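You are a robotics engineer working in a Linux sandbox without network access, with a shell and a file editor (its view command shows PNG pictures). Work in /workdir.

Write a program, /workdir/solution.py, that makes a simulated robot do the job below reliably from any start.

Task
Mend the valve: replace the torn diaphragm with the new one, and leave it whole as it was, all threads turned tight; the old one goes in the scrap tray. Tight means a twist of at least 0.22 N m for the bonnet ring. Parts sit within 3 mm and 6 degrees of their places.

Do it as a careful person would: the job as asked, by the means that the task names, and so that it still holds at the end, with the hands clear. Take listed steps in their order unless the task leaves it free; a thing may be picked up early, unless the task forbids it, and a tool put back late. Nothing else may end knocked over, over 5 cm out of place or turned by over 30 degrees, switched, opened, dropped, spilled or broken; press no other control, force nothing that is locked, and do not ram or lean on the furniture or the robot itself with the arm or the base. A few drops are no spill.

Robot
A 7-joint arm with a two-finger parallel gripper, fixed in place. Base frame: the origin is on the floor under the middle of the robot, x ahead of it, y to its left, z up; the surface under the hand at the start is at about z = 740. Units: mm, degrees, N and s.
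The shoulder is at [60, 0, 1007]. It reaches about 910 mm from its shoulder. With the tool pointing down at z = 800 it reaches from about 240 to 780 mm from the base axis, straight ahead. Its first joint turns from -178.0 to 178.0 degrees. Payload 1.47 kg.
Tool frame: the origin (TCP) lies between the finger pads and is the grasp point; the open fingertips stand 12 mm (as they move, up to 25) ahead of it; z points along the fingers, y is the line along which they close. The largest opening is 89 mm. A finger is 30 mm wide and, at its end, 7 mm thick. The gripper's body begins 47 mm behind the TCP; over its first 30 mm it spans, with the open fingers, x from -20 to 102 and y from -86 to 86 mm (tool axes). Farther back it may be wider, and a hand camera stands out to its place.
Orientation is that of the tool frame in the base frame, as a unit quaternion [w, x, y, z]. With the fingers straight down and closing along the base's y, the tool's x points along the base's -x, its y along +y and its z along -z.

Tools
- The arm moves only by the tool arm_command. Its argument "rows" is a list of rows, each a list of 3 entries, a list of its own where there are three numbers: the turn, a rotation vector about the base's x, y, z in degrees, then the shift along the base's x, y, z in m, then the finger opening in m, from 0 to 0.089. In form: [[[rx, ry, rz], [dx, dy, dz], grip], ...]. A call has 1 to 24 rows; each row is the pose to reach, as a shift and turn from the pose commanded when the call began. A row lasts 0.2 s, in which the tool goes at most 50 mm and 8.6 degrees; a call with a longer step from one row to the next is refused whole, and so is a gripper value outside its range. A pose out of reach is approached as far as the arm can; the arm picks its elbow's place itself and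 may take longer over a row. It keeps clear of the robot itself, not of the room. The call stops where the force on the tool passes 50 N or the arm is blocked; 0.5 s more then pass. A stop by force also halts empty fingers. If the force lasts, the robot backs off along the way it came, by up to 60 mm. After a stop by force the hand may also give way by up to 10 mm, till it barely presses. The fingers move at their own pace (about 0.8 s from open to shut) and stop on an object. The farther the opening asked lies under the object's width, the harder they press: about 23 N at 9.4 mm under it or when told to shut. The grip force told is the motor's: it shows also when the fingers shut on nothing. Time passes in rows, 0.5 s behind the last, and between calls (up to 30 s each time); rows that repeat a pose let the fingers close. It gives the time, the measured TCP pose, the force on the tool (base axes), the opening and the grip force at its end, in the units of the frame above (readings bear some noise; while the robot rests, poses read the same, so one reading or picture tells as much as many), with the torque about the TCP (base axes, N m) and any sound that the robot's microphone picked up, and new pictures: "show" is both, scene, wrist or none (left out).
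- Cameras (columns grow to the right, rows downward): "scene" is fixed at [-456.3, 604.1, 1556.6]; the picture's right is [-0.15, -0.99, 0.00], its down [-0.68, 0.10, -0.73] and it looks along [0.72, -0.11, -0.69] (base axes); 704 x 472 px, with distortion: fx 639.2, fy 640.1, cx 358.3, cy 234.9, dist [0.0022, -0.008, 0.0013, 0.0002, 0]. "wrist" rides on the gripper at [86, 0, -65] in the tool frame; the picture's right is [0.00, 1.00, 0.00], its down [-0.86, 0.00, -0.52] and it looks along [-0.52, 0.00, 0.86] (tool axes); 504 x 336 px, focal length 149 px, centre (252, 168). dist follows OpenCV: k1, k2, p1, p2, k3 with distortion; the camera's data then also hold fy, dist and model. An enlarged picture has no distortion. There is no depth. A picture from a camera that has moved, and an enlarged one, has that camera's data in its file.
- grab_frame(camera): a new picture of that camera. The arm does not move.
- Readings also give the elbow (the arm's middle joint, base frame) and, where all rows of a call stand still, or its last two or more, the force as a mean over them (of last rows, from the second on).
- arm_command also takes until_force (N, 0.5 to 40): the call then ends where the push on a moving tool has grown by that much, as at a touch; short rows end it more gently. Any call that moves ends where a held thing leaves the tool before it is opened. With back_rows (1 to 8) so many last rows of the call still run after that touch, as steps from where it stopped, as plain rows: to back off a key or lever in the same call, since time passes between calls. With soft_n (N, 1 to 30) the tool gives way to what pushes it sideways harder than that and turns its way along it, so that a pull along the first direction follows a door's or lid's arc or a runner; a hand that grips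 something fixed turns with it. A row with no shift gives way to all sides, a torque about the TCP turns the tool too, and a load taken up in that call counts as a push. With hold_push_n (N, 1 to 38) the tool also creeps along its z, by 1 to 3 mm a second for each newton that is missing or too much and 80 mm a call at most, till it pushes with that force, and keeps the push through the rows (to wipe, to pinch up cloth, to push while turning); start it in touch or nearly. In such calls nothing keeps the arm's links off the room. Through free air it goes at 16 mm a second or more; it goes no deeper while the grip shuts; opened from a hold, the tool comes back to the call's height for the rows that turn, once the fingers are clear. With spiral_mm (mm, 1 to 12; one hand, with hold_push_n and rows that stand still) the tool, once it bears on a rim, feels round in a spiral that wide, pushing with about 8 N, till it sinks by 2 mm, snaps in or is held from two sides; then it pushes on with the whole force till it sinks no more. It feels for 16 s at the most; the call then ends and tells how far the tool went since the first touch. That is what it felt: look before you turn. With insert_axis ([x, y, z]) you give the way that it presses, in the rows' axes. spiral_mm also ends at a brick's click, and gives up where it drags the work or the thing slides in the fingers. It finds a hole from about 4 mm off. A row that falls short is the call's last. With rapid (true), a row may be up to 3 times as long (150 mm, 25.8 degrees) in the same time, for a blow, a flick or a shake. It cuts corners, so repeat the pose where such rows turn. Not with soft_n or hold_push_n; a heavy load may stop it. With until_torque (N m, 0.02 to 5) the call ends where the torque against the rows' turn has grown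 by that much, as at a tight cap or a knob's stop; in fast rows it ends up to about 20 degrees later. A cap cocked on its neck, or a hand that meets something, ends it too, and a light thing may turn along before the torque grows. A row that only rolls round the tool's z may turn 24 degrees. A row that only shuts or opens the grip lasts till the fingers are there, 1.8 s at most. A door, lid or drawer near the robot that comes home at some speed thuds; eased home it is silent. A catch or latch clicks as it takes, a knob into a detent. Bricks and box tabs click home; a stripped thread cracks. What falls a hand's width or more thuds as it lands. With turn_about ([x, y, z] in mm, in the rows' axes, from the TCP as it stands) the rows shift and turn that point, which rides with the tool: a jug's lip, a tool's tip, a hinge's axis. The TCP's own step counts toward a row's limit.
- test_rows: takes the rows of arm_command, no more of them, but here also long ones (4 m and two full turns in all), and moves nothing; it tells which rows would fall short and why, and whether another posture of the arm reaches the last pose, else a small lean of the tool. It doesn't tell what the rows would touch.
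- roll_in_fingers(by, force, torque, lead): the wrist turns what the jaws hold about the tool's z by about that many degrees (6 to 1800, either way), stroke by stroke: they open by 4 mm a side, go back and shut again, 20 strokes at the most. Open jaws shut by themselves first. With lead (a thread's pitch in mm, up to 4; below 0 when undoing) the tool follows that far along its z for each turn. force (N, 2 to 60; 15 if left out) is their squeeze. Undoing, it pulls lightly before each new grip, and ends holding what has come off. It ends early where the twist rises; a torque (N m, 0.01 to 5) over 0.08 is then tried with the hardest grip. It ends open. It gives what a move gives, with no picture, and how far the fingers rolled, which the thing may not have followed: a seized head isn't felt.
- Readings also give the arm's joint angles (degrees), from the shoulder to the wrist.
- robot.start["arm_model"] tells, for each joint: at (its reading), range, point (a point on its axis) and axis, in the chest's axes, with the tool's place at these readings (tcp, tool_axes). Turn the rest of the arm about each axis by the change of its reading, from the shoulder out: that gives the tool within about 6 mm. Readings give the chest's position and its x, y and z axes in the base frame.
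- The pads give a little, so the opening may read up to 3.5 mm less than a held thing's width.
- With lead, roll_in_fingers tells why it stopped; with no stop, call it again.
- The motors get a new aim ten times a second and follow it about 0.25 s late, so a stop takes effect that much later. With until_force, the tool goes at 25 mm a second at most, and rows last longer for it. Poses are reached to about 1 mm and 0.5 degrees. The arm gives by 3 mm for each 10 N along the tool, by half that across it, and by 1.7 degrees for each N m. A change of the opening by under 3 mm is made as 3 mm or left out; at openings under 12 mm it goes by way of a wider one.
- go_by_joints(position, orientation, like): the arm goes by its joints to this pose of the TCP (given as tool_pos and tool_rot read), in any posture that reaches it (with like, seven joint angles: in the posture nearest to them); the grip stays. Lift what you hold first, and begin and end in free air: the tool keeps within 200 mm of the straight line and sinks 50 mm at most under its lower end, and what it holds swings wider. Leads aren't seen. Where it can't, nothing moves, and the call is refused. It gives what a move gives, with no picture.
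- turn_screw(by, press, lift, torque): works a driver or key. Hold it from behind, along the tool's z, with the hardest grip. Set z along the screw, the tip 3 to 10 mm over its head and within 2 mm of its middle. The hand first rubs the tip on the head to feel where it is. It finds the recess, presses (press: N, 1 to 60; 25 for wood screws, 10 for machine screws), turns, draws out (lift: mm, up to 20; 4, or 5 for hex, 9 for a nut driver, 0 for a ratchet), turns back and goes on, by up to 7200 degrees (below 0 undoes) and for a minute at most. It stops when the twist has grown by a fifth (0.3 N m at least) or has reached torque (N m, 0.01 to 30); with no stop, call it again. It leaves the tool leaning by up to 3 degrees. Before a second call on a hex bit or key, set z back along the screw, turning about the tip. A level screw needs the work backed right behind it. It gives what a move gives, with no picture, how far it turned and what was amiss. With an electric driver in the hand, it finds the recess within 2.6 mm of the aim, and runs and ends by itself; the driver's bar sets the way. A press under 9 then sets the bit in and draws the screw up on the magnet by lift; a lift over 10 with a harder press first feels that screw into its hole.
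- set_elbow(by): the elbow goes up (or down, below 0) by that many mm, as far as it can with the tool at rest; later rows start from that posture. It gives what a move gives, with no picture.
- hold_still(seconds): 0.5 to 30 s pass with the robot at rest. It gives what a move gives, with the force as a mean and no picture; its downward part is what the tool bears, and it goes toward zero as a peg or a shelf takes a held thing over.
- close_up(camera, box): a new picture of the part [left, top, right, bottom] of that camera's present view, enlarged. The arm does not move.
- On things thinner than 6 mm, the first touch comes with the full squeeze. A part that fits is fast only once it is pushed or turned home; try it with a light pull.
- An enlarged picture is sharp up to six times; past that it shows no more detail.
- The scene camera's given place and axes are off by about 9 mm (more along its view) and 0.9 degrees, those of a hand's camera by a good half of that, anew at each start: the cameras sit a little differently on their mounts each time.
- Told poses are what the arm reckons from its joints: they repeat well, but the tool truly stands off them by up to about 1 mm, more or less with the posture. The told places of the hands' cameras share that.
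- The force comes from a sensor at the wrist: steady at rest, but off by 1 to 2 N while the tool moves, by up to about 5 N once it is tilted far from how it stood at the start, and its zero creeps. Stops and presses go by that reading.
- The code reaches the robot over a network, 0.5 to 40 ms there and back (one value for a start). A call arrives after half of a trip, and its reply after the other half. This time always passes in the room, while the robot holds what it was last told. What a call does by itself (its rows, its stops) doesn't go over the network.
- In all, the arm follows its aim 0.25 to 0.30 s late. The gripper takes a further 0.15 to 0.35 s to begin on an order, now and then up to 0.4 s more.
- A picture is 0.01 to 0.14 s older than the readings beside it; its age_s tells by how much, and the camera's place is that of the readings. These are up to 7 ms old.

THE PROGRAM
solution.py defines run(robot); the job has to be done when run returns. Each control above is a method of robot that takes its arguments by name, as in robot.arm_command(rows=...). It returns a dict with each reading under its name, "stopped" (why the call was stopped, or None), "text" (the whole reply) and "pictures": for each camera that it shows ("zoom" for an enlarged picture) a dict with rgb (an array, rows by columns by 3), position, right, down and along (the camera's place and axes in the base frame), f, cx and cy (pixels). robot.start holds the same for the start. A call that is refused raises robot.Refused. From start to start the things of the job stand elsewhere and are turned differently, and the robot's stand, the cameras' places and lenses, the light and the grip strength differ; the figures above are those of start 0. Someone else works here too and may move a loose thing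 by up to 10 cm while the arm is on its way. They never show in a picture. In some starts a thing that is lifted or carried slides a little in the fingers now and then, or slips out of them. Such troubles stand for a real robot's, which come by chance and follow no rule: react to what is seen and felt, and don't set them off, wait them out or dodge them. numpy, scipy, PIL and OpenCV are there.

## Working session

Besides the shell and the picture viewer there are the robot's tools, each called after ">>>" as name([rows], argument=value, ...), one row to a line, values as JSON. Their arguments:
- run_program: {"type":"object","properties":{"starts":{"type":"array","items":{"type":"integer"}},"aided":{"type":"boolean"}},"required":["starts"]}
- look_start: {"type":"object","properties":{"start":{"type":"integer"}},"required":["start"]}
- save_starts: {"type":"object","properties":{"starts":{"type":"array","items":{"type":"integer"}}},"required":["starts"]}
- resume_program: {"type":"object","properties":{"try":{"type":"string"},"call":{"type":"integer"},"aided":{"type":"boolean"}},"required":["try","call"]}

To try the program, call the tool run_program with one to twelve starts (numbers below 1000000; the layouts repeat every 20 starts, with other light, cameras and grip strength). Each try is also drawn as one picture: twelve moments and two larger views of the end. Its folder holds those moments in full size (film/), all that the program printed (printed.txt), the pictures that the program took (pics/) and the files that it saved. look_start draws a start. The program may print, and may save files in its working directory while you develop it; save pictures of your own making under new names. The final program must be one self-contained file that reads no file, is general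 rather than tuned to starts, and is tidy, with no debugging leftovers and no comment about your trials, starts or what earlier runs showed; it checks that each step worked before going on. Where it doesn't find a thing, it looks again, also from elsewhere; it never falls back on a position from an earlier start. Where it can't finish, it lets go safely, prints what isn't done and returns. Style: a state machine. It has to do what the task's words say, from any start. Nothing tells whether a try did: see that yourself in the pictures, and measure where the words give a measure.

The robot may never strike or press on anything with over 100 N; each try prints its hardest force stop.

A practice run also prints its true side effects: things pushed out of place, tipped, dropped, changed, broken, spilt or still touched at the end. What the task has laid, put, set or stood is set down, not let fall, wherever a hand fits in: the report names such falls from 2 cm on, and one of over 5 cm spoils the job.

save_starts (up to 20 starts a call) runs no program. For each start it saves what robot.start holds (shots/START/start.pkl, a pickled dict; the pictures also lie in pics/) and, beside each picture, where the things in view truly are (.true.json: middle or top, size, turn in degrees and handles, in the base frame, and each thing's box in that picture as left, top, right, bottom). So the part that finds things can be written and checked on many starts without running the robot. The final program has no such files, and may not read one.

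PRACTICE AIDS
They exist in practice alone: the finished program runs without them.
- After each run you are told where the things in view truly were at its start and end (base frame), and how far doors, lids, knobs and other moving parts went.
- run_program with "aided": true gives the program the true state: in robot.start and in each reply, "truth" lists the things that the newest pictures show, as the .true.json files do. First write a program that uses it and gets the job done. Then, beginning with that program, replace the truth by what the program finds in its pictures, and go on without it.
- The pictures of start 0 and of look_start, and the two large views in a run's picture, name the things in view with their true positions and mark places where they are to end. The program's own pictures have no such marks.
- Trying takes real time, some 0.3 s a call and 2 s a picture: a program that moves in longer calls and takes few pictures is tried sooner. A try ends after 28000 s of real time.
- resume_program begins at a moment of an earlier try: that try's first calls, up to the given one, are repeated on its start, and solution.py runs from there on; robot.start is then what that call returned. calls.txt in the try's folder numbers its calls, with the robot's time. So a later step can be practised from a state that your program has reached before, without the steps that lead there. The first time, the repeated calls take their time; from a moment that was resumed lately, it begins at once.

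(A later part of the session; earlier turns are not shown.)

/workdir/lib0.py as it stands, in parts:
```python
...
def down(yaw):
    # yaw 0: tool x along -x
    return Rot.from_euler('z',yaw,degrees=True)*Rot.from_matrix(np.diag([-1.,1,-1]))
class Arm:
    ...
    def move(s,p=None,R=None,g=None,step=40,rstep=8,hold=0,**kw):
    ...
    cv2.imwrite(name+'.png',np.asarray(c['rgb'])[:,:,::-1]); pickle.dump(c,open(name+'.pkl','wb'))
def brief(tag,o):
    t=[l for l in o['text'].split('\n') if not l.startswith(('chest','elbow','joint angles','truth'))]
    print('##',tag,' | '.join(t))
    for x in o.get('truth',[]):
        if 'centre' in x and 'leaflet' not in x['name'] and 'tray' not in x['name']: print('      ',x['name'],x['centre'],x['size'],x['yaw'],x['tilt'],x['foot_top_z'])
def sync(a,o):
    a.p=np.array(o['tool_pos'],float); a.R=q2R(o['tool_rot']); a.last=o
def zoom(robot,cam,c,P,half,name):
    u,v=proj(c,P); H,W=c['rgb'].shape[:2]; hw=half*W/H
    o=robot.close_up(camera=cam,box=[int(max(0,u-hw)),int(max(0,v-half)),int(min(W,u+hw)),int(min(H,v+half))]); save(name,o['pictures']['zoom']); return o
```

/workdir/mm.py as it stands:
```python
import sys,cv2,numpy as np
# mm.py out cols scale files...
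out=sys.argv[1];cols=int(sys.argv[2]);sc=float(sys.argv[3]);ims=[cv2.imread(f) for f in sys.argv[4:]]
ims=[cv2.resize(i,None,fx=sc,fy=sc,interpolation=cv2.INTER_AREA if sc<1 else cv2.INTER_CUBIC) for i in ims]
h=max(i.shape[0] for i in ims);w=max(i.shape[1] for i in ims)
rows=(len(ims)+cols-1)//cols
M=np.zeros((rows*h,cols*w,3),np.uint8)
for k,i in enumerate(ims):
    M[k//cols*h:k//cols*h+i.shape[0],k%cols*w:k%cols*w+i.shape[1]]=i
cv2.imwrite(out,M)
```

View /workdir/pics/a.png

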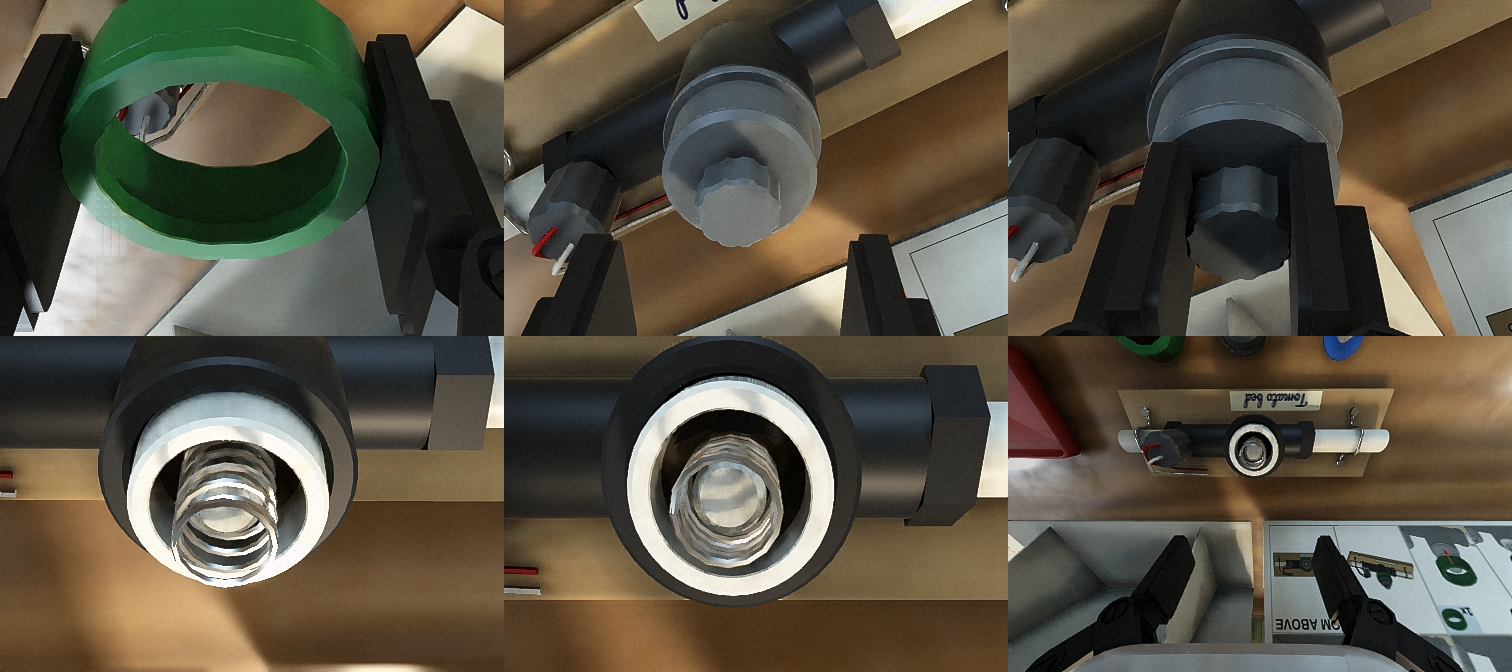

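View /workdir/pics/b.png

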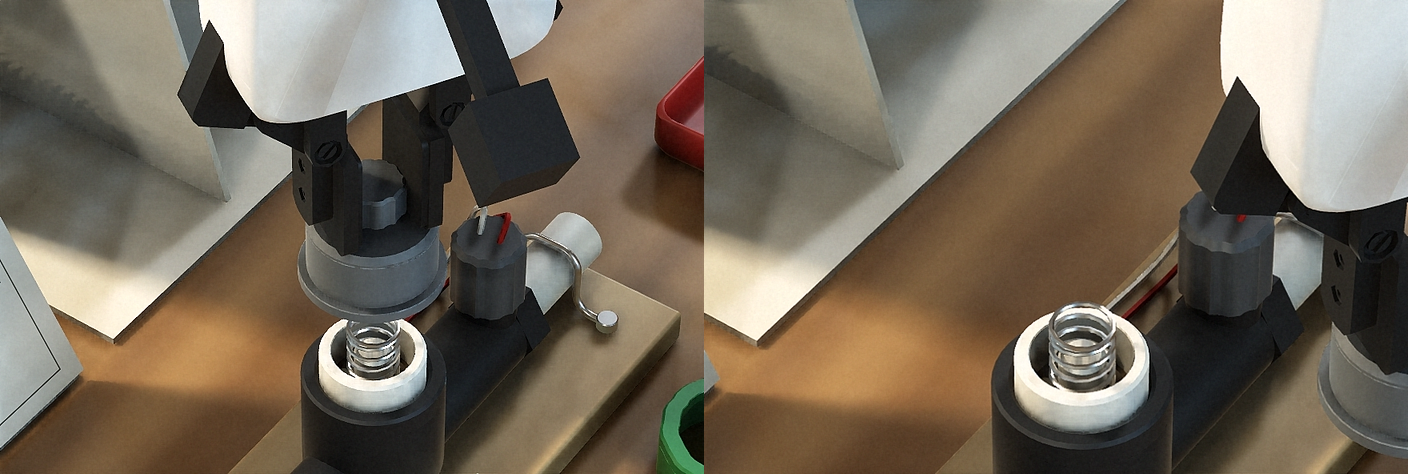

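```bash
cd /workdir; ls runs; tail -5 runs/006*/calls.txt; cat lib0.py > solution.py; cat >> solution.py <<'E'
def run(robot):
    a=Arm(robot); a.g=89
    sc=robot.grab_frame(camera='scene')['pictures']['scene']
    def look(name,P,h=35):
        o=robot.grab_frame(camera='wrist'); c=o['pictures']['wrist']
        o=zoom(robot,'wrist',c,P,h,name); brief(name,o)
    V=np.array([460,150,0.]); Z=np.array([0,0,1.])
    # finger tip reach against the table
    a.move([400,330,880],down(0))
    for g in (0,18,36,58,75,89):
        a.move([400,330,775],g=g,hold=2)
        o=a.move([400,330,745],step=2,until_force=3); print('tip',g,o['tool_pos'],o['force'],o['grip_width'])
    a.move([400,330,880])
    def take(name,z,gopen,gshut,dst,zd):
        a.move(V+Z*880,down(0),g=gopen)
        o=a.move(V+Z*z,step=10,until_force=4); brief(name+' down',o)
        o=a.move(g=gshut,hold=4); brief('grip',o)
        o=a.move(V+Z*(z+35),step=5); brief('lift',o)
        look(name+'h',a.p-Z*25)
        a.move([dst[0],dst[1],z+35])
        a.move([dst[0],dst[1],zd+10])
        o=a.move([dst[0],dst[1],zd-5],step=2,until_force=2); brief('place',o)
        o=a.move(g=gopen,hold=3)
        a.move([dst[0],dst[1],zd+35]);look(name+'t',[dst[0],dst[1],750])
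        a.move([dst[0],dst[1],880])
        a.move(V+Z*880,g=60);look(name+'v',V+Z*815,30)
    take('spring',849,35,0,[375,300],849-67)
    take('supp',838,50,0,[375,370],838-67)
    take('old',838.5,30,0,[430,-130],838.5-60)
    a.move([520,150,870]); look('empty',V+Z*810,30)
E
```

```text
002_start1
003_start4
004_start4
005_start4
006_start4
43 150.6 s grab_frame
44 150.7 s close_up
45 151.6 s arm_command
46 151.7 s grab_frame
47 151.7 s close_up
```

>>> resume_program(try="runs/006_start4", call=45, aided=true)

```text
start 4: the program ran to its end; ended at 236 s after 69 calls; force stops 0; side effects: none; picture: runs/007_start4/film.png
truly, at the start (base frame, mm): new diaphragm middle [374.0, 229.0, 749.0], turned 129.0 degrees; valve bonnet middle [460.0, 150.0, 832.0], turned -90.0 degrees; bonnet ring middle [460.0, 150.0, 811.0], turned -90.0 degrees; scrap tray top [430.0, -130.0, 744.0], turned -90.0 degrees; valve leaflet middle [679.0, 370.0, 873.0], turned -90.0 degrees
truly, at the end (base frame, mm): new diaphragm middle [374.0, 229.0, 749.0], turned 129.0 degrees; support ring middle [376.0, 370.0, 747.0], turned -90.0 degrees; valve spring middle [376.0, 300.0, 753.0], turned -69.0 degrees; valve bonnet middle [365.0, 140.0, 760.0], turned -88.0 degrees; bonnet ring middle [365.0, 60.0, 751.0], turned -62.0 degrees; torn diaphragm middle [431.0, -131.0, 753.0], turned -90.0 degrees; scrap tray top [430.0, -130.0, 744.0], turned -90.0 degrees; valve leaflet middle [679.0, 370.0, 873.0], turned -90.0 degrees; pickling jar leaflet middle [681.0, -70.0, 873.0], turned 90.0 degrees; scrap tray middle [430.0, -130.0, 750.0], turned -90.0 degrees; pickling jar middle [900.0, 150.0, 797.0], turned 90.0 degrees; jar lid middle [885.0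, -80.0, 765.0], turned 90.0 degrees
| stopped in row 7: the force on the tool changed by as much as was asked; the commanded pose now lies on the row's line, as far along as the tool got
       new diaphragm [374.0, 229.0, 749.0] [36.0, 36.0, 18.0] 129.0 0 [740.0, 758.0]
       support ring [376.0, 370.0, 747.0] [36.0, 34.0, 15.0] -90.0 0 [740.0, 755.0]
       valve spring [376.0, 300.0, 753.0] [18.0, 18.0, 26.0] -69.0 0 [740.0, 766.0]
       valve bonnet [365.0, 140.0, 760.0] [49.0, 49.0, 40.0] -88.0 0 [740.0, 780.0]
       bonnet ring [365.0, 60.0, 751.0] [58.0, 58.0, 21.0] -62.0 0 [740.0, 761.0]
       torn diaphragm [431.0, -131.0, 753.0] [36.0, 36.0, 18.0] -90.0 1 [744.0, 762.0]
## oldt 4.80 times; it has an f, cx and cy of its own
       new diaphragm [374.0, 229.0, 749.0] [36.0, 36.0, 18.0] 129.0 0 [740.0, 758.0]
       support ring [376.0, 370.0, 747.0] [36.0, 34.0, 15.0] -90.0 0 [740.0, 755.0]
       valve spring [376.0, 300.0, 753.0] [18.0, 18.0, 26.0] -69.0 0 [740.0, 766.0]
       valve bonnet [365.0, 140.0, 760.0] [49.0, 49.0, 40.0] -88.0 0 [740.0, 780.0]
       bonnet ring [365.0, 60.0, 751.0] [58.0, 58.0, 21.0] -62.0 0 [740.0, 761.0]
       torn diaphragm [431.0, -131.0, 753.0] [36.0, 36.0, 18.0] -90.0 0 [744.0, 762.0]
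## oldv 5.60 times; it has an f, cx and cy of its own
       new diaphragm [374.0, 229.0, 749.0] [36.0, 36.0, 18.0] 129.0 0 [740.0, 758.0]
       support ring [376.0, 370.0, 747.0] [36.0, 34.0, 15.0] -90.0 0 [740.0, 755.0]
       valve spring [376.0, 300.0, 753.0] [18.0, 18.0, 26.0] -69.0 0 [740.0, 766.0]
       valve bonnet [365.0, 140.0, 760.0] [49.0, 49.0, 40.0] -88.0 0 [740.0, 780.0]
       bonnet ring [365.0, 60.0, 751.0] [58.0, 58.0, 21.0] -62.0 0 [740.0, 761.0]
       torn diaphragm [431.0, -131.0, 753.0] [36.0, 36.0, 18.0] -90.0 0 [744.0, 762.0]
## empty 5.60 times; it has an f, cx and cy of its own
       new diaphragm [374.0, 229.0, 749.0] [36.0, 36.0, 18.0] 129.0 0 [740.0, 758.0]
       support ring [376.0, 370.0, 747.0] [36.0, 34.0, 15.0] -90.0 0 [740.0, 755.0]
       valve spring [376.0, 300.0, 753.0] [18.0, 18.0, 26.0] -69.0 0 [740.0, 766.0]
       valve bonnet [365.0, 140.0, 760.0] [49.0, 49.0, 40.0] -88.0 0 [740.0, 780.0]
       bonnet ring [365.0, 60.0, 751.0] [58.0, 58.0, 21.0] -62.0 0 [740.0, 761.0]
       torn diaphragm [431.0, -131.0, 753.0] [36.0, 36.0, 18.0] -90.0 0 [744.0, 762.0]
       pickling jar [900.0, 150.0, 797.0] [80.0, 80.0, 115.0] 90.0 0 [740.0, 855.0]
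       jar lid [885.0, -80.0, 765.0] [67.0, 67.0, 34.0] 90.0 0 [748.0, 782.0]
```

```bash
cd /workdir; cat runs/007*/printed.txt | grep -v "new dia\|pickling\|bonnet\|jar" | sed 's/| joints allow.*\]//; s/tool_rot[^|]*|//' | cut -c1-220; cd runs/007*; python3 ../../mm.py /workdir/pics/a.png 3 1 springh.png springt.png springv.png supph.png suppt.png suppv.png oldh.png oldt.png empty.png
```

```text
tip 0 [399.5, 330.7, 764.4] [-0.2, 0.3, 0.2] 0.0
tip 18 [400.1, 329.8, 765.5] [-0.2, 0.0, 0.4] 17.9
tip 36 [399.9, 330.1, 764.7] [-0.6, -0.1, 0.5] 36.1
tip 58 [399.9, 329.6, 761.5] [-0.6, -0.1, 0.8] 58.0
tip 75 [400.2, 330.0, 757.4] [-0.4, 0.0, 0.4] 74.8
tip 89 [399.9, 330.1, 752.4] [-0.2, 0.2, 0.3] 88.8
## spring down time: 179.6 | tool_pos: [459.5, 149.8, 848.6] |  force: [-0.3, 0.0, 0.0] | torque: [-0.01, -0.04, 0.01] | grip_width: 34.7 | gripper_force: 0.0 
       support ring [460.0, 150.0, 814.0] [36.0, 34.0, 15.0] -90.0 0 [807.0, 822.0]
       valve spring [460.0, 150.0, 820.0] [18.0, 18.0, 26.0] -90.0 0 [807.0, 833.0]
       torn diaphragm [460.0, 150.0, 813.0] [36.0, 36.0, 18.0] -90.0 0 [804.0, 822.0]
## grip time: 181.5 | tool_pos: [459.5, 149.8, 848.6] |  force: [-0.3, 0.1, 0.1] | mean force: [-0.32, -0.05, 0.06] | torque: [-0.02, -0.02, 0.01] | grip_width: 18.4 | gripper_force: 28.0 
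       support ring [460.0, 150.0, 814.0] [36.0, 34.0, 15.0] -90.0 0 [807.0, 822.0]
       valve spring [460.0, 150.0, 820.0] [18.0, 18.0, 26.0] -90.0 1 [807.0, 833.0]
       torn diaphragm [460.0, 150.0, 813.0] [36.0, 36.0, 18.0] -90.0 0 [804.0, 822.0]
## lift time: 183.5 | tool_pos: [460.2, 150.1, 883.5] |  force: [-0.5, 0.2, 0.0] | torque: [-0.04, -0.08, -0.01] | grip_width: 18.4 | gripper_force: 27.8 
       support ring [460.0, 150.0, 814.0] [36.0, 34.0, 15.0] -90.0 0 [807.0, 822.0]
       valve spring [461.0, 150.0, 855.0] [18.0, 18.0, 26.0] -90.0 1 [842.0, 868.0]
       torn diaphragm [460.0, 150.0, 813.0] [36.0, 36.0, 18.0] -90.0 0 [804.0, 822.0]
## springh 4.80 times; it has an f, cx and cy of its own
       support ring [460.0, 150.0, 814.0] [36.0, 34.0, 15.0] -90.0 0 [807.0, 822.0]
       valve spring [461.0, 150.0, 855.0] [18.0, 18.0, 26.0] -90.0 1 [842.0, 868.0]
       torn diaphragm [460.0, 150.0, 813.0] [36.0, 36.0, 18.0] -90.0 0 [804.0, 822.0]
## place time: 188.4 | tool_pos: [375.2, 300.5, 781.0] |  force: [-0.5, 0.0, 0.6] | torque: [-0.03, -0.07, 0.0] | grip_width: 17.7 | gripper_force: 28.4  | stopped in row 8: the force on the tool changed by as much as wa
       support ring [460.0, 150.0, 814.0] [36.0, 34.0, 15.0] -90.0 0 [807.0, 822.0]
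       valve spring [376.0, 300.0, 753.0] [18.0, 18.0, 26.0] -69.0 0 [740.0, 766.0]
       torn diaphragm [460.0, 150.0, 813.0] [36.0, 36.0, 18.0] -90.0 0 [804.0, 822.0]
## springt 4.80 times; it has an f, cx and cy of its own
       support ring [460.0, 150.0, 814.0] [36.0, 34.0, 15.0] -90.0 0 [807.0, 822.0]
       valve spring [376.0, 300.0, 753.0] [18.0, 18.0, 26.0] -69.0 0 [740.0, 766.0]
       torn diaphragm [460.0, 150.0, 813.0] [36.0, 36.0, 18.0] -90.0 0 [804.0, 822.0]
## springv 5.60 times; it has an f, cx and cy of its own
       support ring [460.0, 150.0, 814.0] [36.0, 34.0, 15.0] -90.0 0 [807.0, 822.0]
       valve spring [376.0, 300.0, 753.0] [18.0, 18.0, 26.0] -69.0 0 [740.0, 766.0]
       torn diaphragm [460.0, 150.0, 813.0] [36.0, 36.0, 18.0] -90.0 0 [804.0, 822.0]
## supp down time: 197.1 | tool_pos: [459.6, 149.6, 837.4] |  force: [-0.5, 0.0, 0.1] | torque: [-0.01, -0.08, 0.02] | grip_width: 49.9 | gripper_force: 0.0 
       support ring [460.0, 150.0, 814.0] [36.0, 34.0, 15.0] -90.0 0 [807.0, 822.0]
       valve spring [376.0, 300.0, 753.0] [18.0, 18.0, 26.0] -69.0 0 [740.0, 766.0]
       torn diaphragm [460.0, 150.0, 813.0] [36.0, 36.0, 18.0] -90.0 0 [804.0, 822.0]
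## grip time: 199.2 | tool_pos: [459.5, 149.6, 837.4] |  force: [-0.4, 0.2, 0.1] | mean force: [-0.48, 0.18, 0.09] | torque: [-0.04, -0.06, 0.01] | grip_width: 36.1 | gripper_force: 27.9 
       support ring [460.0, 149.0, 814.0] [36.0, 34.0, 15.0] -90.0 0 [807.0, 822.0]
       valve spring [376.0, 300.0, 753.0] [18.0, 18.0, 26.0] -69.0 0 [740.0, 766.0]
       torn diaphragm [460.0, 150.0, 813.0] [36.0, 36.0, 18.0] -90.0 0 [804.0, 822.0]
## lift time: 201.2 | tool_pos: [460.0, 150.0, 872.8] |  force: [-0.5, 0.1, 0.0] | torque: [-0.03, -0.07, 0.0] | grip_width: 36.1 | gripper_force: 27.8 
       support ring [461.0, 150.0, 850.0] [36.0, 34.0, 15.0] -90.0 0 [842.0, 857.0]
       valve spring [376.0, 300.0, 753.0] [18.0, 18.0, 26.0] -69.0 0 [740.0, 766.0]
       torn diaphragm [460.0, 150.0, 813.0] [36.0, 36.0, 18.0] -90.0 0 [804.0, 822.0]
## supph 4.80 times; it has an f, cx and cy of its own
       support ring [461.0, 150.0, 849.0] [36.0, 34.0, 15.0] -90.0 0 [842.0, 857.0]
       valve spring [376.0, 300.0, 753.0] [18.0, 18.0, 26.0] -69.0 0 [740.0, 766.0]
       torn diaphragm [460.0, 150.0, 813.0] [36.0, 36.0, 18.0] -90.0 0 [804.0, 822.0]
## place time: 207.8 | tool_pos: [375.1, 370.1, 770.8] |  force: [-0.4, 0.2, 0.2] | torque: [-0.04, -0.06, 0.0] | grip_width: 36.1 | gripper_force: 27.4  | stopped in row 8: the force on the tool changed by as much as wa
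       support ring [376.0, 370.0, 748.0] [36.0, 34.0, 15.0] -90.0 0 [740.0, 755.0]
       valve spring [376.0, 300.0, 753.0] [18.0, 18.0, 26.0] -69.0 0 [740.0, 766.0]
       torn diaphragm [460.0, 150.0, 813.0] [36.0, 36.0, 18.0] -90.0 0 [804.0, 822.0]
## suppt 4.80 times; it has an f, cx and cy of its own
       support ring [376.0, 370.0, 747.0] [36.0, 34.0, 15.0] -90.0 0 [740.0, 755.0]
       valve spring [376.0, 300.0, 753.0] [18.0, 18.0, 26.0] -69.0 0 [740.0, 766.0]
       torn diaphragm [460.0, 150.0, 813.0] [36.0, 36.0, 18.0] -90.0 0 [804.0, 822.0]
       feeder perch [508.0, 695.0, 765.0] [43.0, 42.0, 34.0] 180.0 0 [748.0, 782.0]
       perch board [505.0, 770.0, 755.0] [230.0, 80.0, 29.0] -90.0 0 [740.0, 769.0]
## suppv 5.60 times; it has an f, cx and cy of its own
       support ring [376.0, 370.0, 747.0] [36.0, 34.0, 15.0] -90.0 0 [740.0, 755.0]
       valve spring [376.0, 300.0, 753.0] [18.0, 18.0, 26.0] -69.0 0 [740.0, 766.0]
       torn diaphragm [460.0, 150.0, 813.0] [36.0, 36.0, 18.0] -90.0 0 [804.0, 822.0]
## old down time: 216.7 | tool_pos: [459.7, 149.6, 837.7] |  force: [-0.5, 0.0, 0.0] | torque: [-0.02, -0.06, 0.01] | grip_width: 29.9 | gripper_force: 0.0 
       support ring [376.0, 370.0, 747.0] [36.0, 34.0, 15.0] -90.0 0 [740.0, 755.0]
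       valve spring [376.0, 300.0, 753.0] [18.0, 18.0, 26.0] -69.0 0 [740.0, 766.0]
       torn diaphragm [460.0, 150.0, 813.0] [36.0, 36.0, 18.0] -90.0 0 [804.0, 822.0]
## grip time: 218.8 | tool_pos: [459.9, 149.6, 838.6] |  force: [-0.6, -0.2, 0.5] | mean force: [-0.61, -0.11, 0.33] | torque: [0.01, -0.05, 0.0] | grip_width: 10.8 | gripper_force: 27.7 
       support ring [376.0, 370.0, 747.0] [36.0, 34.0, 15.0] -90.0 0 [740.0, 755.0]
       valve spring [376.0, 300.0, 753.0] [18.0, 18.0, 26.0] -69.0 0 [740.0, 766.0]
       torn diaphragm [460.0, 149.0, 813.0] [36.0, 36.0, 18.0] -90.0 1 [804.0, 823.0]
## lift time: 221.6 | tool_pos: [459.6, 149.1, 872.9] |  force: [-0.5, 0.2, -0.1] | torque: [-0.04, -0.05, -0.01] | grip_width: 10.8 | gripper_force: 27.5 
       support ring [376.0, 370.0, 747.0] [36.0, 34.0, 15.0] -90.0 0 [740.0, 755.0]
       valve spring [376.0, 300.0, 753.0] [18.0, 18.0, 26.0] -69.0 0 [740.0, 766.0]
       torn diaphragm [460.0, 149.0, 848.0] [36.0, 36.0, 18.0] -90.0 1 [838.0, 857.0]
## oldh 4.80 times; it has an f, cx and cy of its own
       support ring [376.0, 370.0, 747.0] [36.0, 34.0, 15.0] -90.0 0 [740.0, 755.0]
       valve spring [376.0, 300.0, 753.0] [18.0, 18.0, 26.0] -69.0 0 [740.0, 766.0]
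       torn diaphragm [460.0, 149.0, 848.0] [36.0, 36.0, 18.0] -90.0 1 [838.0, 857.0]
## place time: 227.7 | tool_pos: [430.4, -131.2, 778.1] |  force: [-0.6, 0.1, 0.3] | torque: [-0.02, -0.11, 0.0] | grip_width: 10.8 | gripper_force: 28.0  | stopped in row 7: the force on the tool changed by as much as w
       support ring [376.0, 370.0, 747.0] [36.0, 34.0, 15.0] -90.0 0 [740.0, 755.0]
       valve spring [376.0, 300.0, 753.0] [18.0, 18.0, 26.0] -69.0 0 [740.0, 766.0]
       torn diaphragm [431.0, -131.0, 753.0] [36.0, 36.0, 18.0] -90.0 1 [744.0, 762.0]
## oldt 4.80 times; it has an f, cx and cy of its own
       support ring [376.0, 370.0, 747.0] [36.0, 34.0, 15.0] -90.0 0 [740.0, 755.0]
       valve spring [376.0, 300.0, 753.0] [18.0, 18.0, 26.0] -69.0 0 [740.0, 766.0]
       torn diaphragm [431.0, -131.0, 753.0] [36.0, 36.0, 18.0] -90.0 0 [744.0, 762.0]
## oldv 5.60 times; it has an f, cx and cy of its own
       support ring [376.0, 370.0, 747.0] [36.0, 34.0, 15.0] -90.0 0 [740.0, 755.0]
       valve spring [376.0, 300.0, 753.0] [18.0, 18.0, 26.0] -69.0 0 [740.0, 766.0]
       torn diaphragm [431.0, -131.0, 753.0] [36.0, 36.0, 18.0] -90.0 0 [744.0, 762.0]
## empty 5.60 times; it has an f, cx and cy of its own
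       support ring [376.0, 370.0, 747.0] [36.0, 34.0, 15.0] -90.0 0 [740.0, 755.0]
       valve spring [376.0, 300.0, 753.0] [18.0, 18.0, 26.0] -69.0 0 [740.0, 766.0]
       torn diaphragm [431.0, -131.0, 753.0] [36.0, 36.0, 18.0] -90.0 0 [744.0, 762.0]
```

View /workdir/pics/a.png

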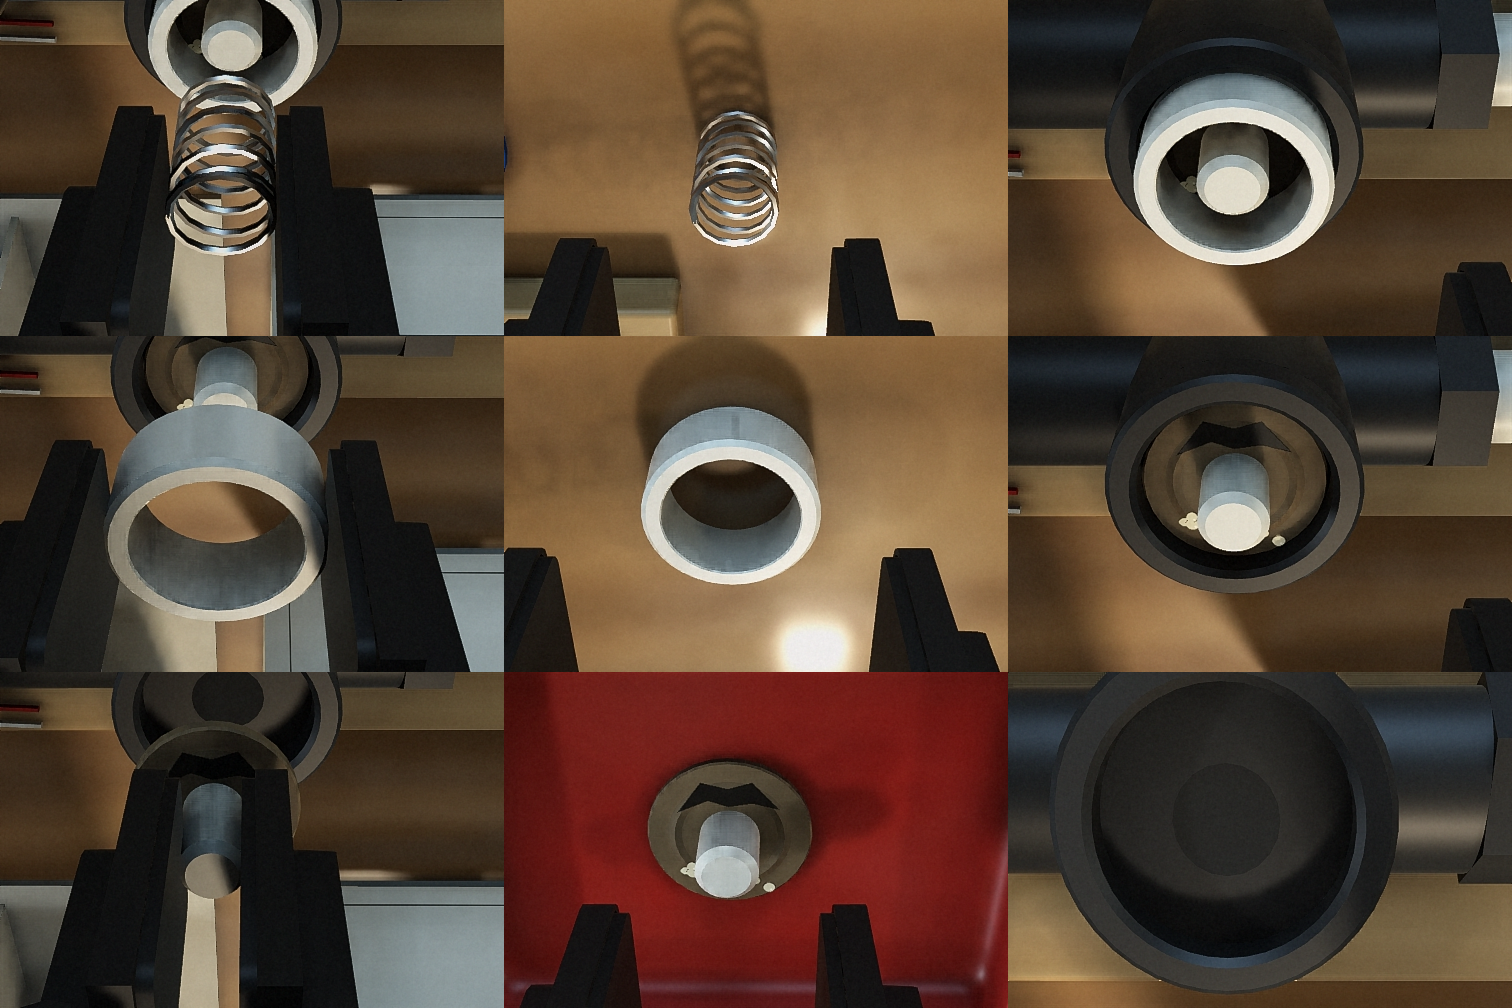

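```bash
cd /workdir; tail -3 runs/007*/calls.txt; python3 - <<'E'
s=open('lib0.py').read()
s=s[:s.index('def brief')]+'''SHOW=['']
def brief(tag,o):
    t=[l for l in o['text'].split('\\n') if not l.startswith(('chest','elbow','joint','truth','tool_rot'))]
    print('##',tag,' | '.join(t)[:330])
    for x in o.get('truth',[]):
        if 'centre' in x and any(k in x['name'] for k in SHOW): print('      ',x['name'],x['centre'],x['yaw'],x['tilt'],x['foot_top_z'])
'''+s[s.index('def sync'):]
open('lib0.py','w').write(s)
E
cat lib0.py > solution.py; cat >> solution.py <<'E'
def run(robot):
    a=Arm(robot); a.g=60
    def look(name,P,h=35):
        o=robot.grab_frame(camera='wrist'); c=o['pictures']['wrist']
        o=zoom(robot,'wrist',c,P,h,name)
    V=np.array([460,150,0.]); Z=np.array([0,0,1.])
    def put(name,src,zs,gopen,gshut,z,off=(0,0,0),clear=35,release=True):
        SHOW[:]=[name]
        a.move([src[0],src[1],900],down(-20),g=gopen)
        a.move([src[0],src[1],zs+35])
        o=a.move([src[0],src[1],zs],step=10,until_force=4)
        o=a.move(g=gshut,hold=4); brief('grip',o)
        o=a.move([src[0],src[1],z+clear],step=30)
        W=V+off
        a.move(W+Z*(z+clear)); look(name[:3]+name[-3:]+'h',a.p-Z*35)
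        o=a.move(W+Z*(z-4),step=2,until_force=3); brief('place',o)
        if not release: return
        o=a.move(g=gopen,hold=3)
        o=a.move(V+Z*(z+40)); brief('left',o); look(name[:3]+name[-3:]+'v',V+Z*815,30)
    put('new dia',[374,229],775,30,0,839)
    put('support',[376,370],771.5,50,0,838.5)
    put('spring',[376,300],782,35,0,849)
    put('valve bonnet',[365,140],792,45,0,864)
    put('bonnet ring',[365,60],762,75,45,822,clear=65,release=False)
    for k in range(5):
        o=robot.roll_in_fingers(by=360,force=20,lead=3.6,torque=0.35); brief('roll',o)
        if abs(o['fingers rolled'])<350 if 'fingers rolled' in o else o['stopped']: break
    print(o.keys())
E
```

```text
112 235.6 s arm_command
113 235.6 s grab_frame
114 235.6 s close_up
```

>>> resume_program(try="runs/007_start4", call=112, aided=true)

```text
start 4: the program ran to its end; ended at 393 s after 65 calls; force stops 0; side effects: none; picture: runs/008_start4/film.png
truly, at the start (base frame, mm): new diaphragm middle [374.0, 229.0, 749.0], turned 129.0 degrees; valve bonnet middle [460.0, 150.0, 832.0], turned -90.0 degrees; bonnet ring middle [460.0, 150.0, 811.0], turned -90.0 degrees; scrap tray top [430.0, -130.0, 744.0], turned -90.0 degrees; valve leaflet middle [679.0, 370.0, 873.0], turned -90.0 degrees
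truly, at the end (base frame, mm): valve bonnet middle [460.0, 150.0, 832.0], turned -89.0 degrees; bonnet ring middle [460.0, 150.0, 811.0], turned 117.0 degrees; torn diaphragm middle [431.0, -131.0, 753.0], turned -82.0 degrees; scrap tray top [430.0, -130.0, 744.0], turned -90.0 degrees; scrap tray middle [430.0, -130.0, 750.0], turned -90.0 degrees; valve leaflet middle [679.0, 370.0, 873.0], turned -90.0 degrees; pickling jar leaflet middle [681.0, -70.0, 873.0], turned 90.0 degrees; pickling jar middle [900.0, 150.0, 797.0], turned 90.0 degrees
 -0.07, -0.12] | torque: [0.0, -0.09, 0.0] | grip_width: 22.1 | gripper_force: 27.7
       valve bonnet [365.0, 139.0, 760.0] -88.0 0 [740.0, 780.0]
## place time: 299.8 | tool_pos: [459.7, 149.9, 864.1] | force: [-0.7, 0.0, -0.1] | torque: [0.01, -0.09, 0.01] | grip_width: 22.1 | gripper_force: 28.3 | stopped in row 20: the force on the tool changed by as much as was asked; the commanded pose now lies on the row's line, as far along as the tool got
       valve bonnet [460.0, 150.0, 832.0] -88.0 0 [812.0, 852.0]
## left time: 302.3 | tool_pos: [459.8, 148.5, 903.9] | force: [-0.4, 0.2, -0.1] | torque: [-0.03, -0.06, 0.0] | grip_width: 44.9 | gripper_force: 0.1
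       valve bonnet [460.0, 150.0, 832.0] -88.0 0 [812.0, 852.0]
## grip time: 309.1 | tool_pos: [364.8, 59.4, 762.5] | force: [-0.7, 0.2, 0.4] | mean force: [-0.61, 0.17, 0.0] | torque: [-0.05, -0.08, 0.02] | grip_width: 58.0 | gripper_force: 28.3
       bonnet ring [365.0, 59.0, 751.0] -62.0 0 [740.0, 761.0]
## place time: 319.0 | tool_pos: [460.2, 149.9, 832.5] | force: [-0.6, 0.1, 0.8] | torque: [-0.04, -0.06, 0.02] | grip_width: 58.0 | gripper_force: 27.7 | stopped in row 6: the force on the tool changed by as much as was asked; the commanded pose now lies on the row's line, as far along as the tool got
       bonnet ring [460.0, 150.0, 821.0] -62.0 0 [810.0, 831.0]
## roll time: 338.3 | tool_pos: [460.2, 150.0, 828.8] | force: [-0.5, 0.0, -0.1] | mean force: [-0.59, 0.05, -0.22] | torque: [-0.01, -0.08, 0.0] | grip_width: 72.0 | gripper_force: 0.0 | fingers rolled: 360.0 | strokes: 3
       bonnet ring [460.0, 150.0, 817.0] -63.0 0 [806.0, 827.0]
## roll time: 367.0 | tool_pos: [459.6, 150.2, 826.0] | force: [-0.7, 0.1, 0.2] | mean force: [-0.5, -0.25, 0.2] | torque: [0.0, -0.09, 0.0] | grip_width: 72.0 | gripper_force: 0.0 | fingers rolled: 360.0 | strokes: 4
       bonnet ring [460.0, 150.0, 813.0] -63.0 0 [802.0, 823.0]
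## roll time: 392.6 | tool_pos: [460.2, 149.7, 824.2] | force: [-0.7, 0.0, 0.2] | mean force: [-0.71, 0.0, 0.13] | torque: [-0.01, -0.11, 0.0] | grip_width: 72.0 | gripper_force: 0.1 | fingers rolled: 188.0 | strokes: 4 | stopped: the twist at the wrist rose to the torque asked for
       bonnet ring [460.0, 150.0, 811.0] 117.0 0 [800.0, 821.0]
dict_keys(['stopped', 'text', 'time', 'tool_pos', 'tool_rot', 'force', 'mean force', 'torque', 'grip_width', 'gripper_force', 'joint angles', 'elbow', 'chest position', 'chest axes', 'fingers rolled', 'strokes', 'truth', 'pictures'])
```

```bash
cd /workdir; cat runs/008*/printed.txt | cut -c1-200 | head -28; cd runs/008*; ls *.png; python3 ../../mm.py /workdir/pics/a.png 3 0.8 newdiah.png newdiav.png suportv.png springv.png valneth.png boningh.png
```

```text
## grip time: 240.6 | tool_pos: [373.9, 227.7, 775.2] | force: [-0.6, 0.0, 0.0] | mean force: [-0.6, 0.04, -0.2] | torque: [-0.01, -0.09, 0.0] | grip_width: 10.8 | gripper_force: 27.3
       new diaphragm [374.0, 228.0, 749.0] 130.0 0 [740.0, 758.0]
## place time: 247.7 | tool_pos: [460.0, 149.1, 839.1] | force: [-0.7, -0.1, 0.1] | torque: [-0.01, -0.07, 0.0] | grip_width: 10.8 | gripper_force: 27.6 | stopped in row 20: the force on the tool chan
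       new diaphragm [460.0, 149.0, 813.0] 130.0 0 [804.0, 822.0]
## left time: 250.6 | tool_pos: [460.2, 149.8, 879.7] | force: [-0.7, 0.1, -0.5] | torque: [-0.02, -0.09, 0.0] | grip_width: 29.7 | gripper_force: 0.0
       new diaphragm [460.0, 149.0, 813.0] 130.0 0 [804.0, 822.0]
## grip time: 259.4 | tool_pos: [376.0, 369.9, 772.3] | force: [-0.6, 0.0, -0.1] | mean force: [-0.61, 0.0, -0.2] | torque: [0.01, -0.08, 0.0] | grip_width: 34.5 | gripper_force: 27.6
       support ring [376.0, 370.0, 748.0] -91.0 0 [740.0, 755.0]
## place time: 267.7 | tool_pos: [459.7, 149.9, 839.0] | force: [-1.0, -0.1, 0.5] | torque: [-0.03, -0.08, 0.0] | grip_width: 34.5 | gripper_force: 27.9 | stopped in row 20: the force on the tool chan
       support ring [460.0, 150.0, 814.0] -91.0 0 [807.0, 822.0]
## left time: 270.6 | tool_pos: [460.3, 150.0, 879.0] | force: [-0.4, -0.1, 0.0] | torque: [0.01, -0.05, 0.0] | grip_width: 49.7 | gripper_force: 0.0
       support ring [460.0, 150.0, 814.0] -91.0 0 [807.0, 822.0]
## grip time: 277.5 | tool_pos: [376.0, 300.1, 782.0] | force: [-0.4, 0.1, -0.2] | mean force: [-0.26, 0.12, -0.15] | torque: [-0.03, -0.05, 0.0] | grip_width: 17.7 | gripper_force: 28.1
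       valve spring [376.0, 300.0, 753.0] -90.0 0 [740.0, 766.0]
## place time: 283.7 | tool_pos: [460.5, 150.6, 862.5] | force: [-0.7, -0.1, -0.4] | torque: [0.01, -0.11, 0.01] | grip_width: 17.7 | gripper_force: 27.9 | stopped in row 13: the force on the tool cha
       valve spring [460.0, 151.0, 834.0] -90.0 0 [821.0, 847.0]
## left time: 286.2 | tool_pos: [459.9, 149.1, 889.4] | force: [-0.5, -0.2, 0.0] | torque: [0.02, -0.07, 0.0] | grip_width: 34.7 | gripper_force: 0.0
       valve spring [460.0, 150.0, 820.0] -96.0 0 [807.0, 833.0]
## grip time: 292.4 | tool_pos: [364.6, 139.5, 792.3] | force: [-0.6, 0.1, -0.1] | mean force: [-0.58, -0.07, -0.12] | torque: [0.0, -0.09, 0.0] | grip_width: 22.1 | gripper_force: 27.7
       valve bonnet [365.0, 139.0, 760.0] -88.0 0 [740.0, 780.0]
## place time: 299.8 | tool_pos: [459.7, 149.9, 864.1] | force: [-0.7, 0.0, -0.1] | torque: [0.01, -0.09, 0.01] | grip_width: 22.1 | gripper_force: 28.3 | stopped in row 20: the force on the tool chan
       valve bonnet [460.0, 150.0, 832.0] -88.0 0 [812.0, 852.0]
## left time: 302.3 | tool_pos: [459.8, 148.5, 903.9] | force: [-0.4, 0.2, -0.1] | torque: [-0.03, -0.06, 0.0] | grip_width: 44.9 | gripper_force: 0.1
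       valve bonnet [460.0, 150.0, 832.0] -88.0 0 [812.0, 852.0]
## grip time: 309.1 | tool_pos: [364.8, 59.4, 762.5] | force: [-0.7, 0.2, 0.4] | mean force: [-0.61, 0.17, 0.0] | torque: [-0.05, -0.08, 0.02] | grip_width: 58.0 | gripper_force: 28.3
       bonnet ring [365.0, 59.0, 751.0] -62.0 0 [740.0, 761.0]
## place time: 319.0 | tool_pos: [460.2, 149.9, 832.5] | force: [-0.6, 0.1, 0.8] | torque: [-0.04, -0.06, 0.02] | grip_width: 58.0 | gripper_force: 27.7 | stopped in row 6: the force on the tool chang
       bonnet ring [460.0, 150.0, 821.0] -62.0 0 [810.0, 831.0]
boningh.png
film.png
newdiah.png
newdiav.png
springh.png
springv.png
suporth.png
suportv.png
valneth.png
valnetv.png
```

View /workdir/pics/a.png

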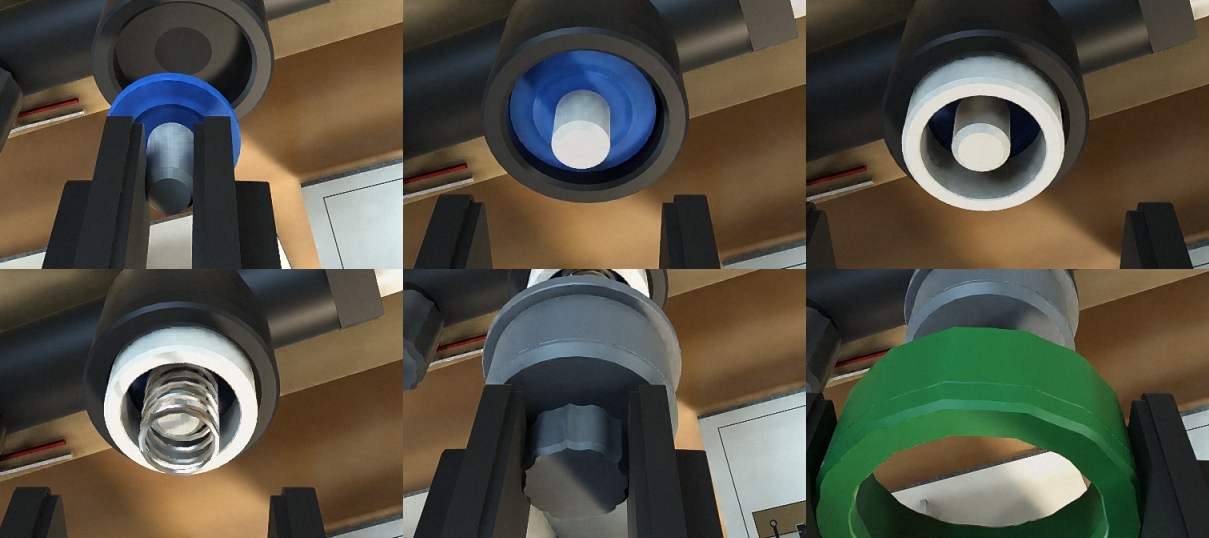

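```bash
cd /workdir; mkdir -p dev; cat > dev/aided1.py <<'E'
import numpy as np, cv2, pickle
from scipy.spatial.transform import Rotation as Rot
Z=np.array([0,0,1.])
def q2R(q): return Rot.from_quat([q[1],q[2],q[3],q[0]])
def pose(psi): return Rot.from_euler('z',psi,degrees=True)*Rot.from_matrix(np.diag([1.,-1,-1]))
def tip(g): return np.interp(g,[0,18,36,58,75,89],[24.6,25.5,24.7,21.5,17.4,12.4])
class Arm:
    def __init__(s,robot):
        s.r=robot; s.T={}; s.log=[]; s.g=89; s.note(robot.start)
        th=np.degrees(np.arctan2(s.at[1],s.at[0]-60)); s.psi=th-robot.start['joint angles'][6]; s.sync()
    def note(s,o):
        if 'tool_pos' in o: s.o=o; s.at=np.array(o['tool_pos'],float); s.Rm=q2R(o['tool_rot'])
        s.now=[]
        for x in o.get('truth',[]):
            if 'centre' in x: s.T[x['name']]=x; s.now.append(x['name'])
            elif x['name']=='scrap tray': s.T['traytop']=x
        return o
    def sync(s):
        s.p=s.at.copy(); s.R=s.Rm; x=s.R.apply([1,0,0]); a=np.degrees(np.arctan2(x[1],x[0])); s.psi+=(a-s.psi+180)%360-180
    def move(s,p=None,psi=None,g=None,step=40,hold=0,**kw):
        p=s.p.copy() if p is None else np.array(p,float); psi=s.psi if psi is None else psi
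        if g is not None: s.g=g
        n=max(1,int(np.ceil(max(np.linalg.norm(p-s.p)/step,abs(psi-s.psi)/7.5))))
        way=[(s.p+(p-s.p)*(i+1)/n,s.psi+(psi-s.psi)*(i+1)/n) for i in range(n)]; way+=[way[-1]]*hold
        for k in range(0,len(way),22):
            w=way[k:k+22]
            rows=[[list((pose(a)*s.R.inv()).as_rotvec(degrees=True)),list((q-s.p)/1000),s.g/1000] for q,a in w]
            o=s.note(s.r.arm_command(rows=rows,**kw))
            if o['stopped']:
                s.psi=w[-1][1]; s.sync(); return o
            s.p,s.psi=w[-1]; s.R=pose(s.psi)
        return o
    def settle(s,p):
        E=[]
        for k in range(4):
            e=p-s.at; E.append(np.round(e,1).tolist())
            if np.linalg.norm(e[:2])<0.25 and abs(e[2])<0.5: break
            s.move(s.p+e)
        print('   settle',E)
    def look(s,tag,P,half):
        Rc=s.Rm*Rot.from_matrix(np.array([[0,1,0],[-.8556,0,-.5176],[-.5176,0,.8556]]).T)
        d=Rc.inv().apply(np.array(P)-s.at-s.Rm.apply([86,0,-65])); u,v=252+148.6*d[0]/d[2],168+148.6*d[1]/d[2]
        h=int(np.clip(148.6*half/d[2],28,168)); w=int(h*1.5)
        u=int(np.clip(u,w,504-w)); v=int(np.clip(v,h,336-h))
        o=s.note(s.r.close_up(camera='wrist',box=[u-w,v-h,u+w,v+h]))
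        s.log.append(dict(tag=tag,cam=o['pictures']['zoom'],truth={k:s.T[k] for k in s.now},at=s.at,q=s.o['tool_rot'],grip=s.o['grip_width']))
    def say(s,tag,name):
        x=s.T.get(name); o=s.o
        rel=s.Rm.inv().apply(np.array(x['centre'])-s.at).round(1)
        print(f"{o['time']:.0f} {tag} {name} {x['centre']} tilt {x['tilt']} yaw {x['yaw']} rel {rel} seen {name in s.now} g {o['grip_width']} at {o['tool_pos']} F {o['force']} stop {(o['stopped'] or '')[:60]} {[l for l in o['text'].splitlines() if 'sound' in l or 'heard' in l]}")
# name: height, seat z, grip width, tips over foot, opening
P={'bonnet ring':(21,800,58,3.5,76),'valve bonnet':(40,812,44,6,62),'valve spring':(26,807,18,16.5,34),'support ring':(15,807,35,6.5,52),'torn diaphragm':(18,804,12,9.5,30),'new diaphragm':(18,804,12,9.5,30)}
def run(robot):
    a=Arm(robot)
    try: job(a,robot)
    finally: pickle.dump(a.log,open('log.pkl','wb'))
def job(a,robot):
    V=np.array(a.T['bonnet ring']['centre'])*[1,1,0]; phi=a.T['bonnet ring']['yaw']+90
    U=np.array([np.cos(np.radians(phi)),np.sin(np.radians(phi)),0]); W=np.cross(Z,U)
    psi=phi+140
    a.move([a.at[0],a.at[1],max(a.at[2],1060)])
    a.move(V-60*U+Z*1060,psi,hold=1); a.look('over',V+Z*740,999)
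    a.move(V+Z*1000+20*U,phi+170,hold=1); a.look('over',V+Z*740-50*U,999); a.look('over',V+Z*740-40*U+100*W,170); a.look('over',V+Z*740-40*U-200*W,170)
    for z,ang in ((930,170),(930,80),(930,-10),(930,-100),(875,-100),(875,-10),(875,80),(875,170)):
        a.move(V+Z*z,phi+ang,hold=1); a.look('cal',V+Z*825,42)
    parks=[]
    def park():
        obs=[(np.array(a.T[n]['centre'])[:2],35) for n in P if n in a.T and a.T[n]['centre'][2]<790]
        t=np.array(a.T['traytop']['top'])[:2]; obs.append((t,85))
        best=None
        for u in (-100,-60,0,40):
            for w in range(-130,300,10):
                if u>-90 and w<195: continue
                q=V+u*U+w*W
                if all(np.linalg.norm(q[:2]-c)>r+45 for c,r in obs):
                    if best is None or np.linalg.norm(q-V)<np.linalg.norm(best-V): best=q
        return best
    def grab(n):
        h,seat,w,up,op=P[n]
        for k in range(3):
            c=np.array(a.T[n]['centre'],float) if n in a.T else V+Z*(seat+h/2)
            a.move([a.p[0],a.p[1],max(a.p[2],885)]); a.move([c[0],c[1],885],psi,g=op)
            a.move([c[0],c[1],c[2]+h/2+45],hold=1); a.look('pre '+n,c,40); a.say('pre',n)
            if np.linalg.norm(np.array(a.T[n]['centre'])-c)<4: break
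            print('MOVED',n,c,a.T[n]['centre'])
        if a.T[n]['tilt']>15: print('TIPPED',n); raise SystemExit
        c=np.array(a.T[n]['centre'],float)
        q=c+Z*(-h/2+up+tip(w))
        a.move(q+Z*3,step=15); a.settle(q+Z*3); a.move(a.p-3*Z)
        a.move(g=max(0,w-14),hold=3); a.look('grip '+n,c,35); a.say('grip',n)
    def held(n):
        return a.o['grip_width']>P[n][2]-5
    def carry(n,dst,foot):
        h,seat,w,up,op=P[n]
        def rel(): return np.array(a.T[n]['centre'])-a.at
        top=(857 if n=='bonnet ring' else 838)+up+tip(w)+3
        if n=='bonnet ring' or True:
            o=a.move([a.p[0],a.p[1],min(top,a.p[2]+30)],step=10); a.say('lift',n)
        if not held(n) or o['stopped']: return False
        o=a.move([a.p[0],a.p[1],top],step=30); a.say('up',n)
        if not held(n) or o['stopped']: return False
        o=a.move([dst[0],dst[1],top],step=30,hold=1); a.say('over',n)
        if not held(n) or o['stopped']: return False
        hover={'bonnet ring':45,'valve bonnet':26,'valve spring':20,'support ring':20}.get(n,14) if foot>790 else 10
        o=a.move([dst[0],dst[1],foot+hover+up+tip(w)],step=30,hold=1)
        a.look('held '+n,a.T[n]['centre'],35); a.say('hover',n)
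        if not held(n) or o['stopped']: return False
        r=rel(); r0=-(up+tip(w))+h/2
        q=np.array([dst[0],dst[1],foot+h/2+hover-3])-r*[np.linalg.norm(r[:2])>1.3,np.linalg.norm(r[:2])>1.3,1]
        a.move(q); a.settle(q)
        o=a.move(a.p-Z*(hover+3),step=4,until_force=3); a.say('down',n)
        return held(n)
    def release(n):
        a.move(g=P[n][4],hold=2); a.move(a.p+Z*45,step=20,hold=1); a.look('left '+n,a.T[n]['centre'],40); a.say('left',n)
    def transfer(n,dst,foot,first=True,rel=True):
        for k in range(4):
            if first or k: grab(n)
            if carry(n,dst() if callable(dst) else dst,foot):
                if rel: release(n)
                return
            print('LOST',n,a.o['text'])
            a.note(robot.hold_still(seconds=1.5)); a.say('lost',n)
            a.move([a.p[0],a.p[1],930],g=89,hold=1); a.look('lost '+n,a.T[n]['centre'],999); a.look('lost '+n,a.T[n]['centre'],100); a.say('lost',n)
    n='bonnet ring'
    grab(n)
    for k in range(3):
        o=a.note(robot.roll_in_fingers(by=-1200,force=30,lead=-3.8)); a.sync(); print(o['fingers rolled'],o['strokes'],o['joint angles']); a.say('undo',n)
        if held(n) and o['grip_width']<62: break
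    a.g=44; a.psi=np.degrees(np.arctan2(a.at[1],a.at[0]-60))-o['joint angles'][6]; a.sync()
    transfer(n,park,740,first=False)
    for n in ('valve bonnet','valve spring','support ring'): transfer(n,park,740)
    transfer('torn diaphragm',lambda:a.T['traytop']['top'],744)
    a.move(a.p*[1,1,0]+Z*885); a.move(V+Z*885,hold=1); a.look('empty',V+Z*810,40); a.move(V+Z*850,hold=1); a.look('empty',V+Z*810,35)
    a.move(V+Z*1000+20*U,phi+170,g=89,hold=1); a.look('over',V+Z*740-50*U,999); a.look('over',V+Z*740-40*U+100*W,170); a.look('over',V+Z*740-40*U-200*W,170)
    for n in ('new diaphragm','support ring','valve spring','valve bonnet'): transfer(n,V,P[n][1])
    n='bonnet ring'
    transfer(n,V,810,rel=False)
    o=a.note(robot.roll_in_fingers(by=1200,force=20,lead=3.8,torque=0.35)); a.sync(); print(o['fingers rolled'],o['strokes']); a.say('tight',n)
    a.g=76; a.move(a.p+Z*60,hold=1); a.look('end',V+Z*820,42)
E
cp dev/aided1.py solution.py
```

```text
(no output)
```

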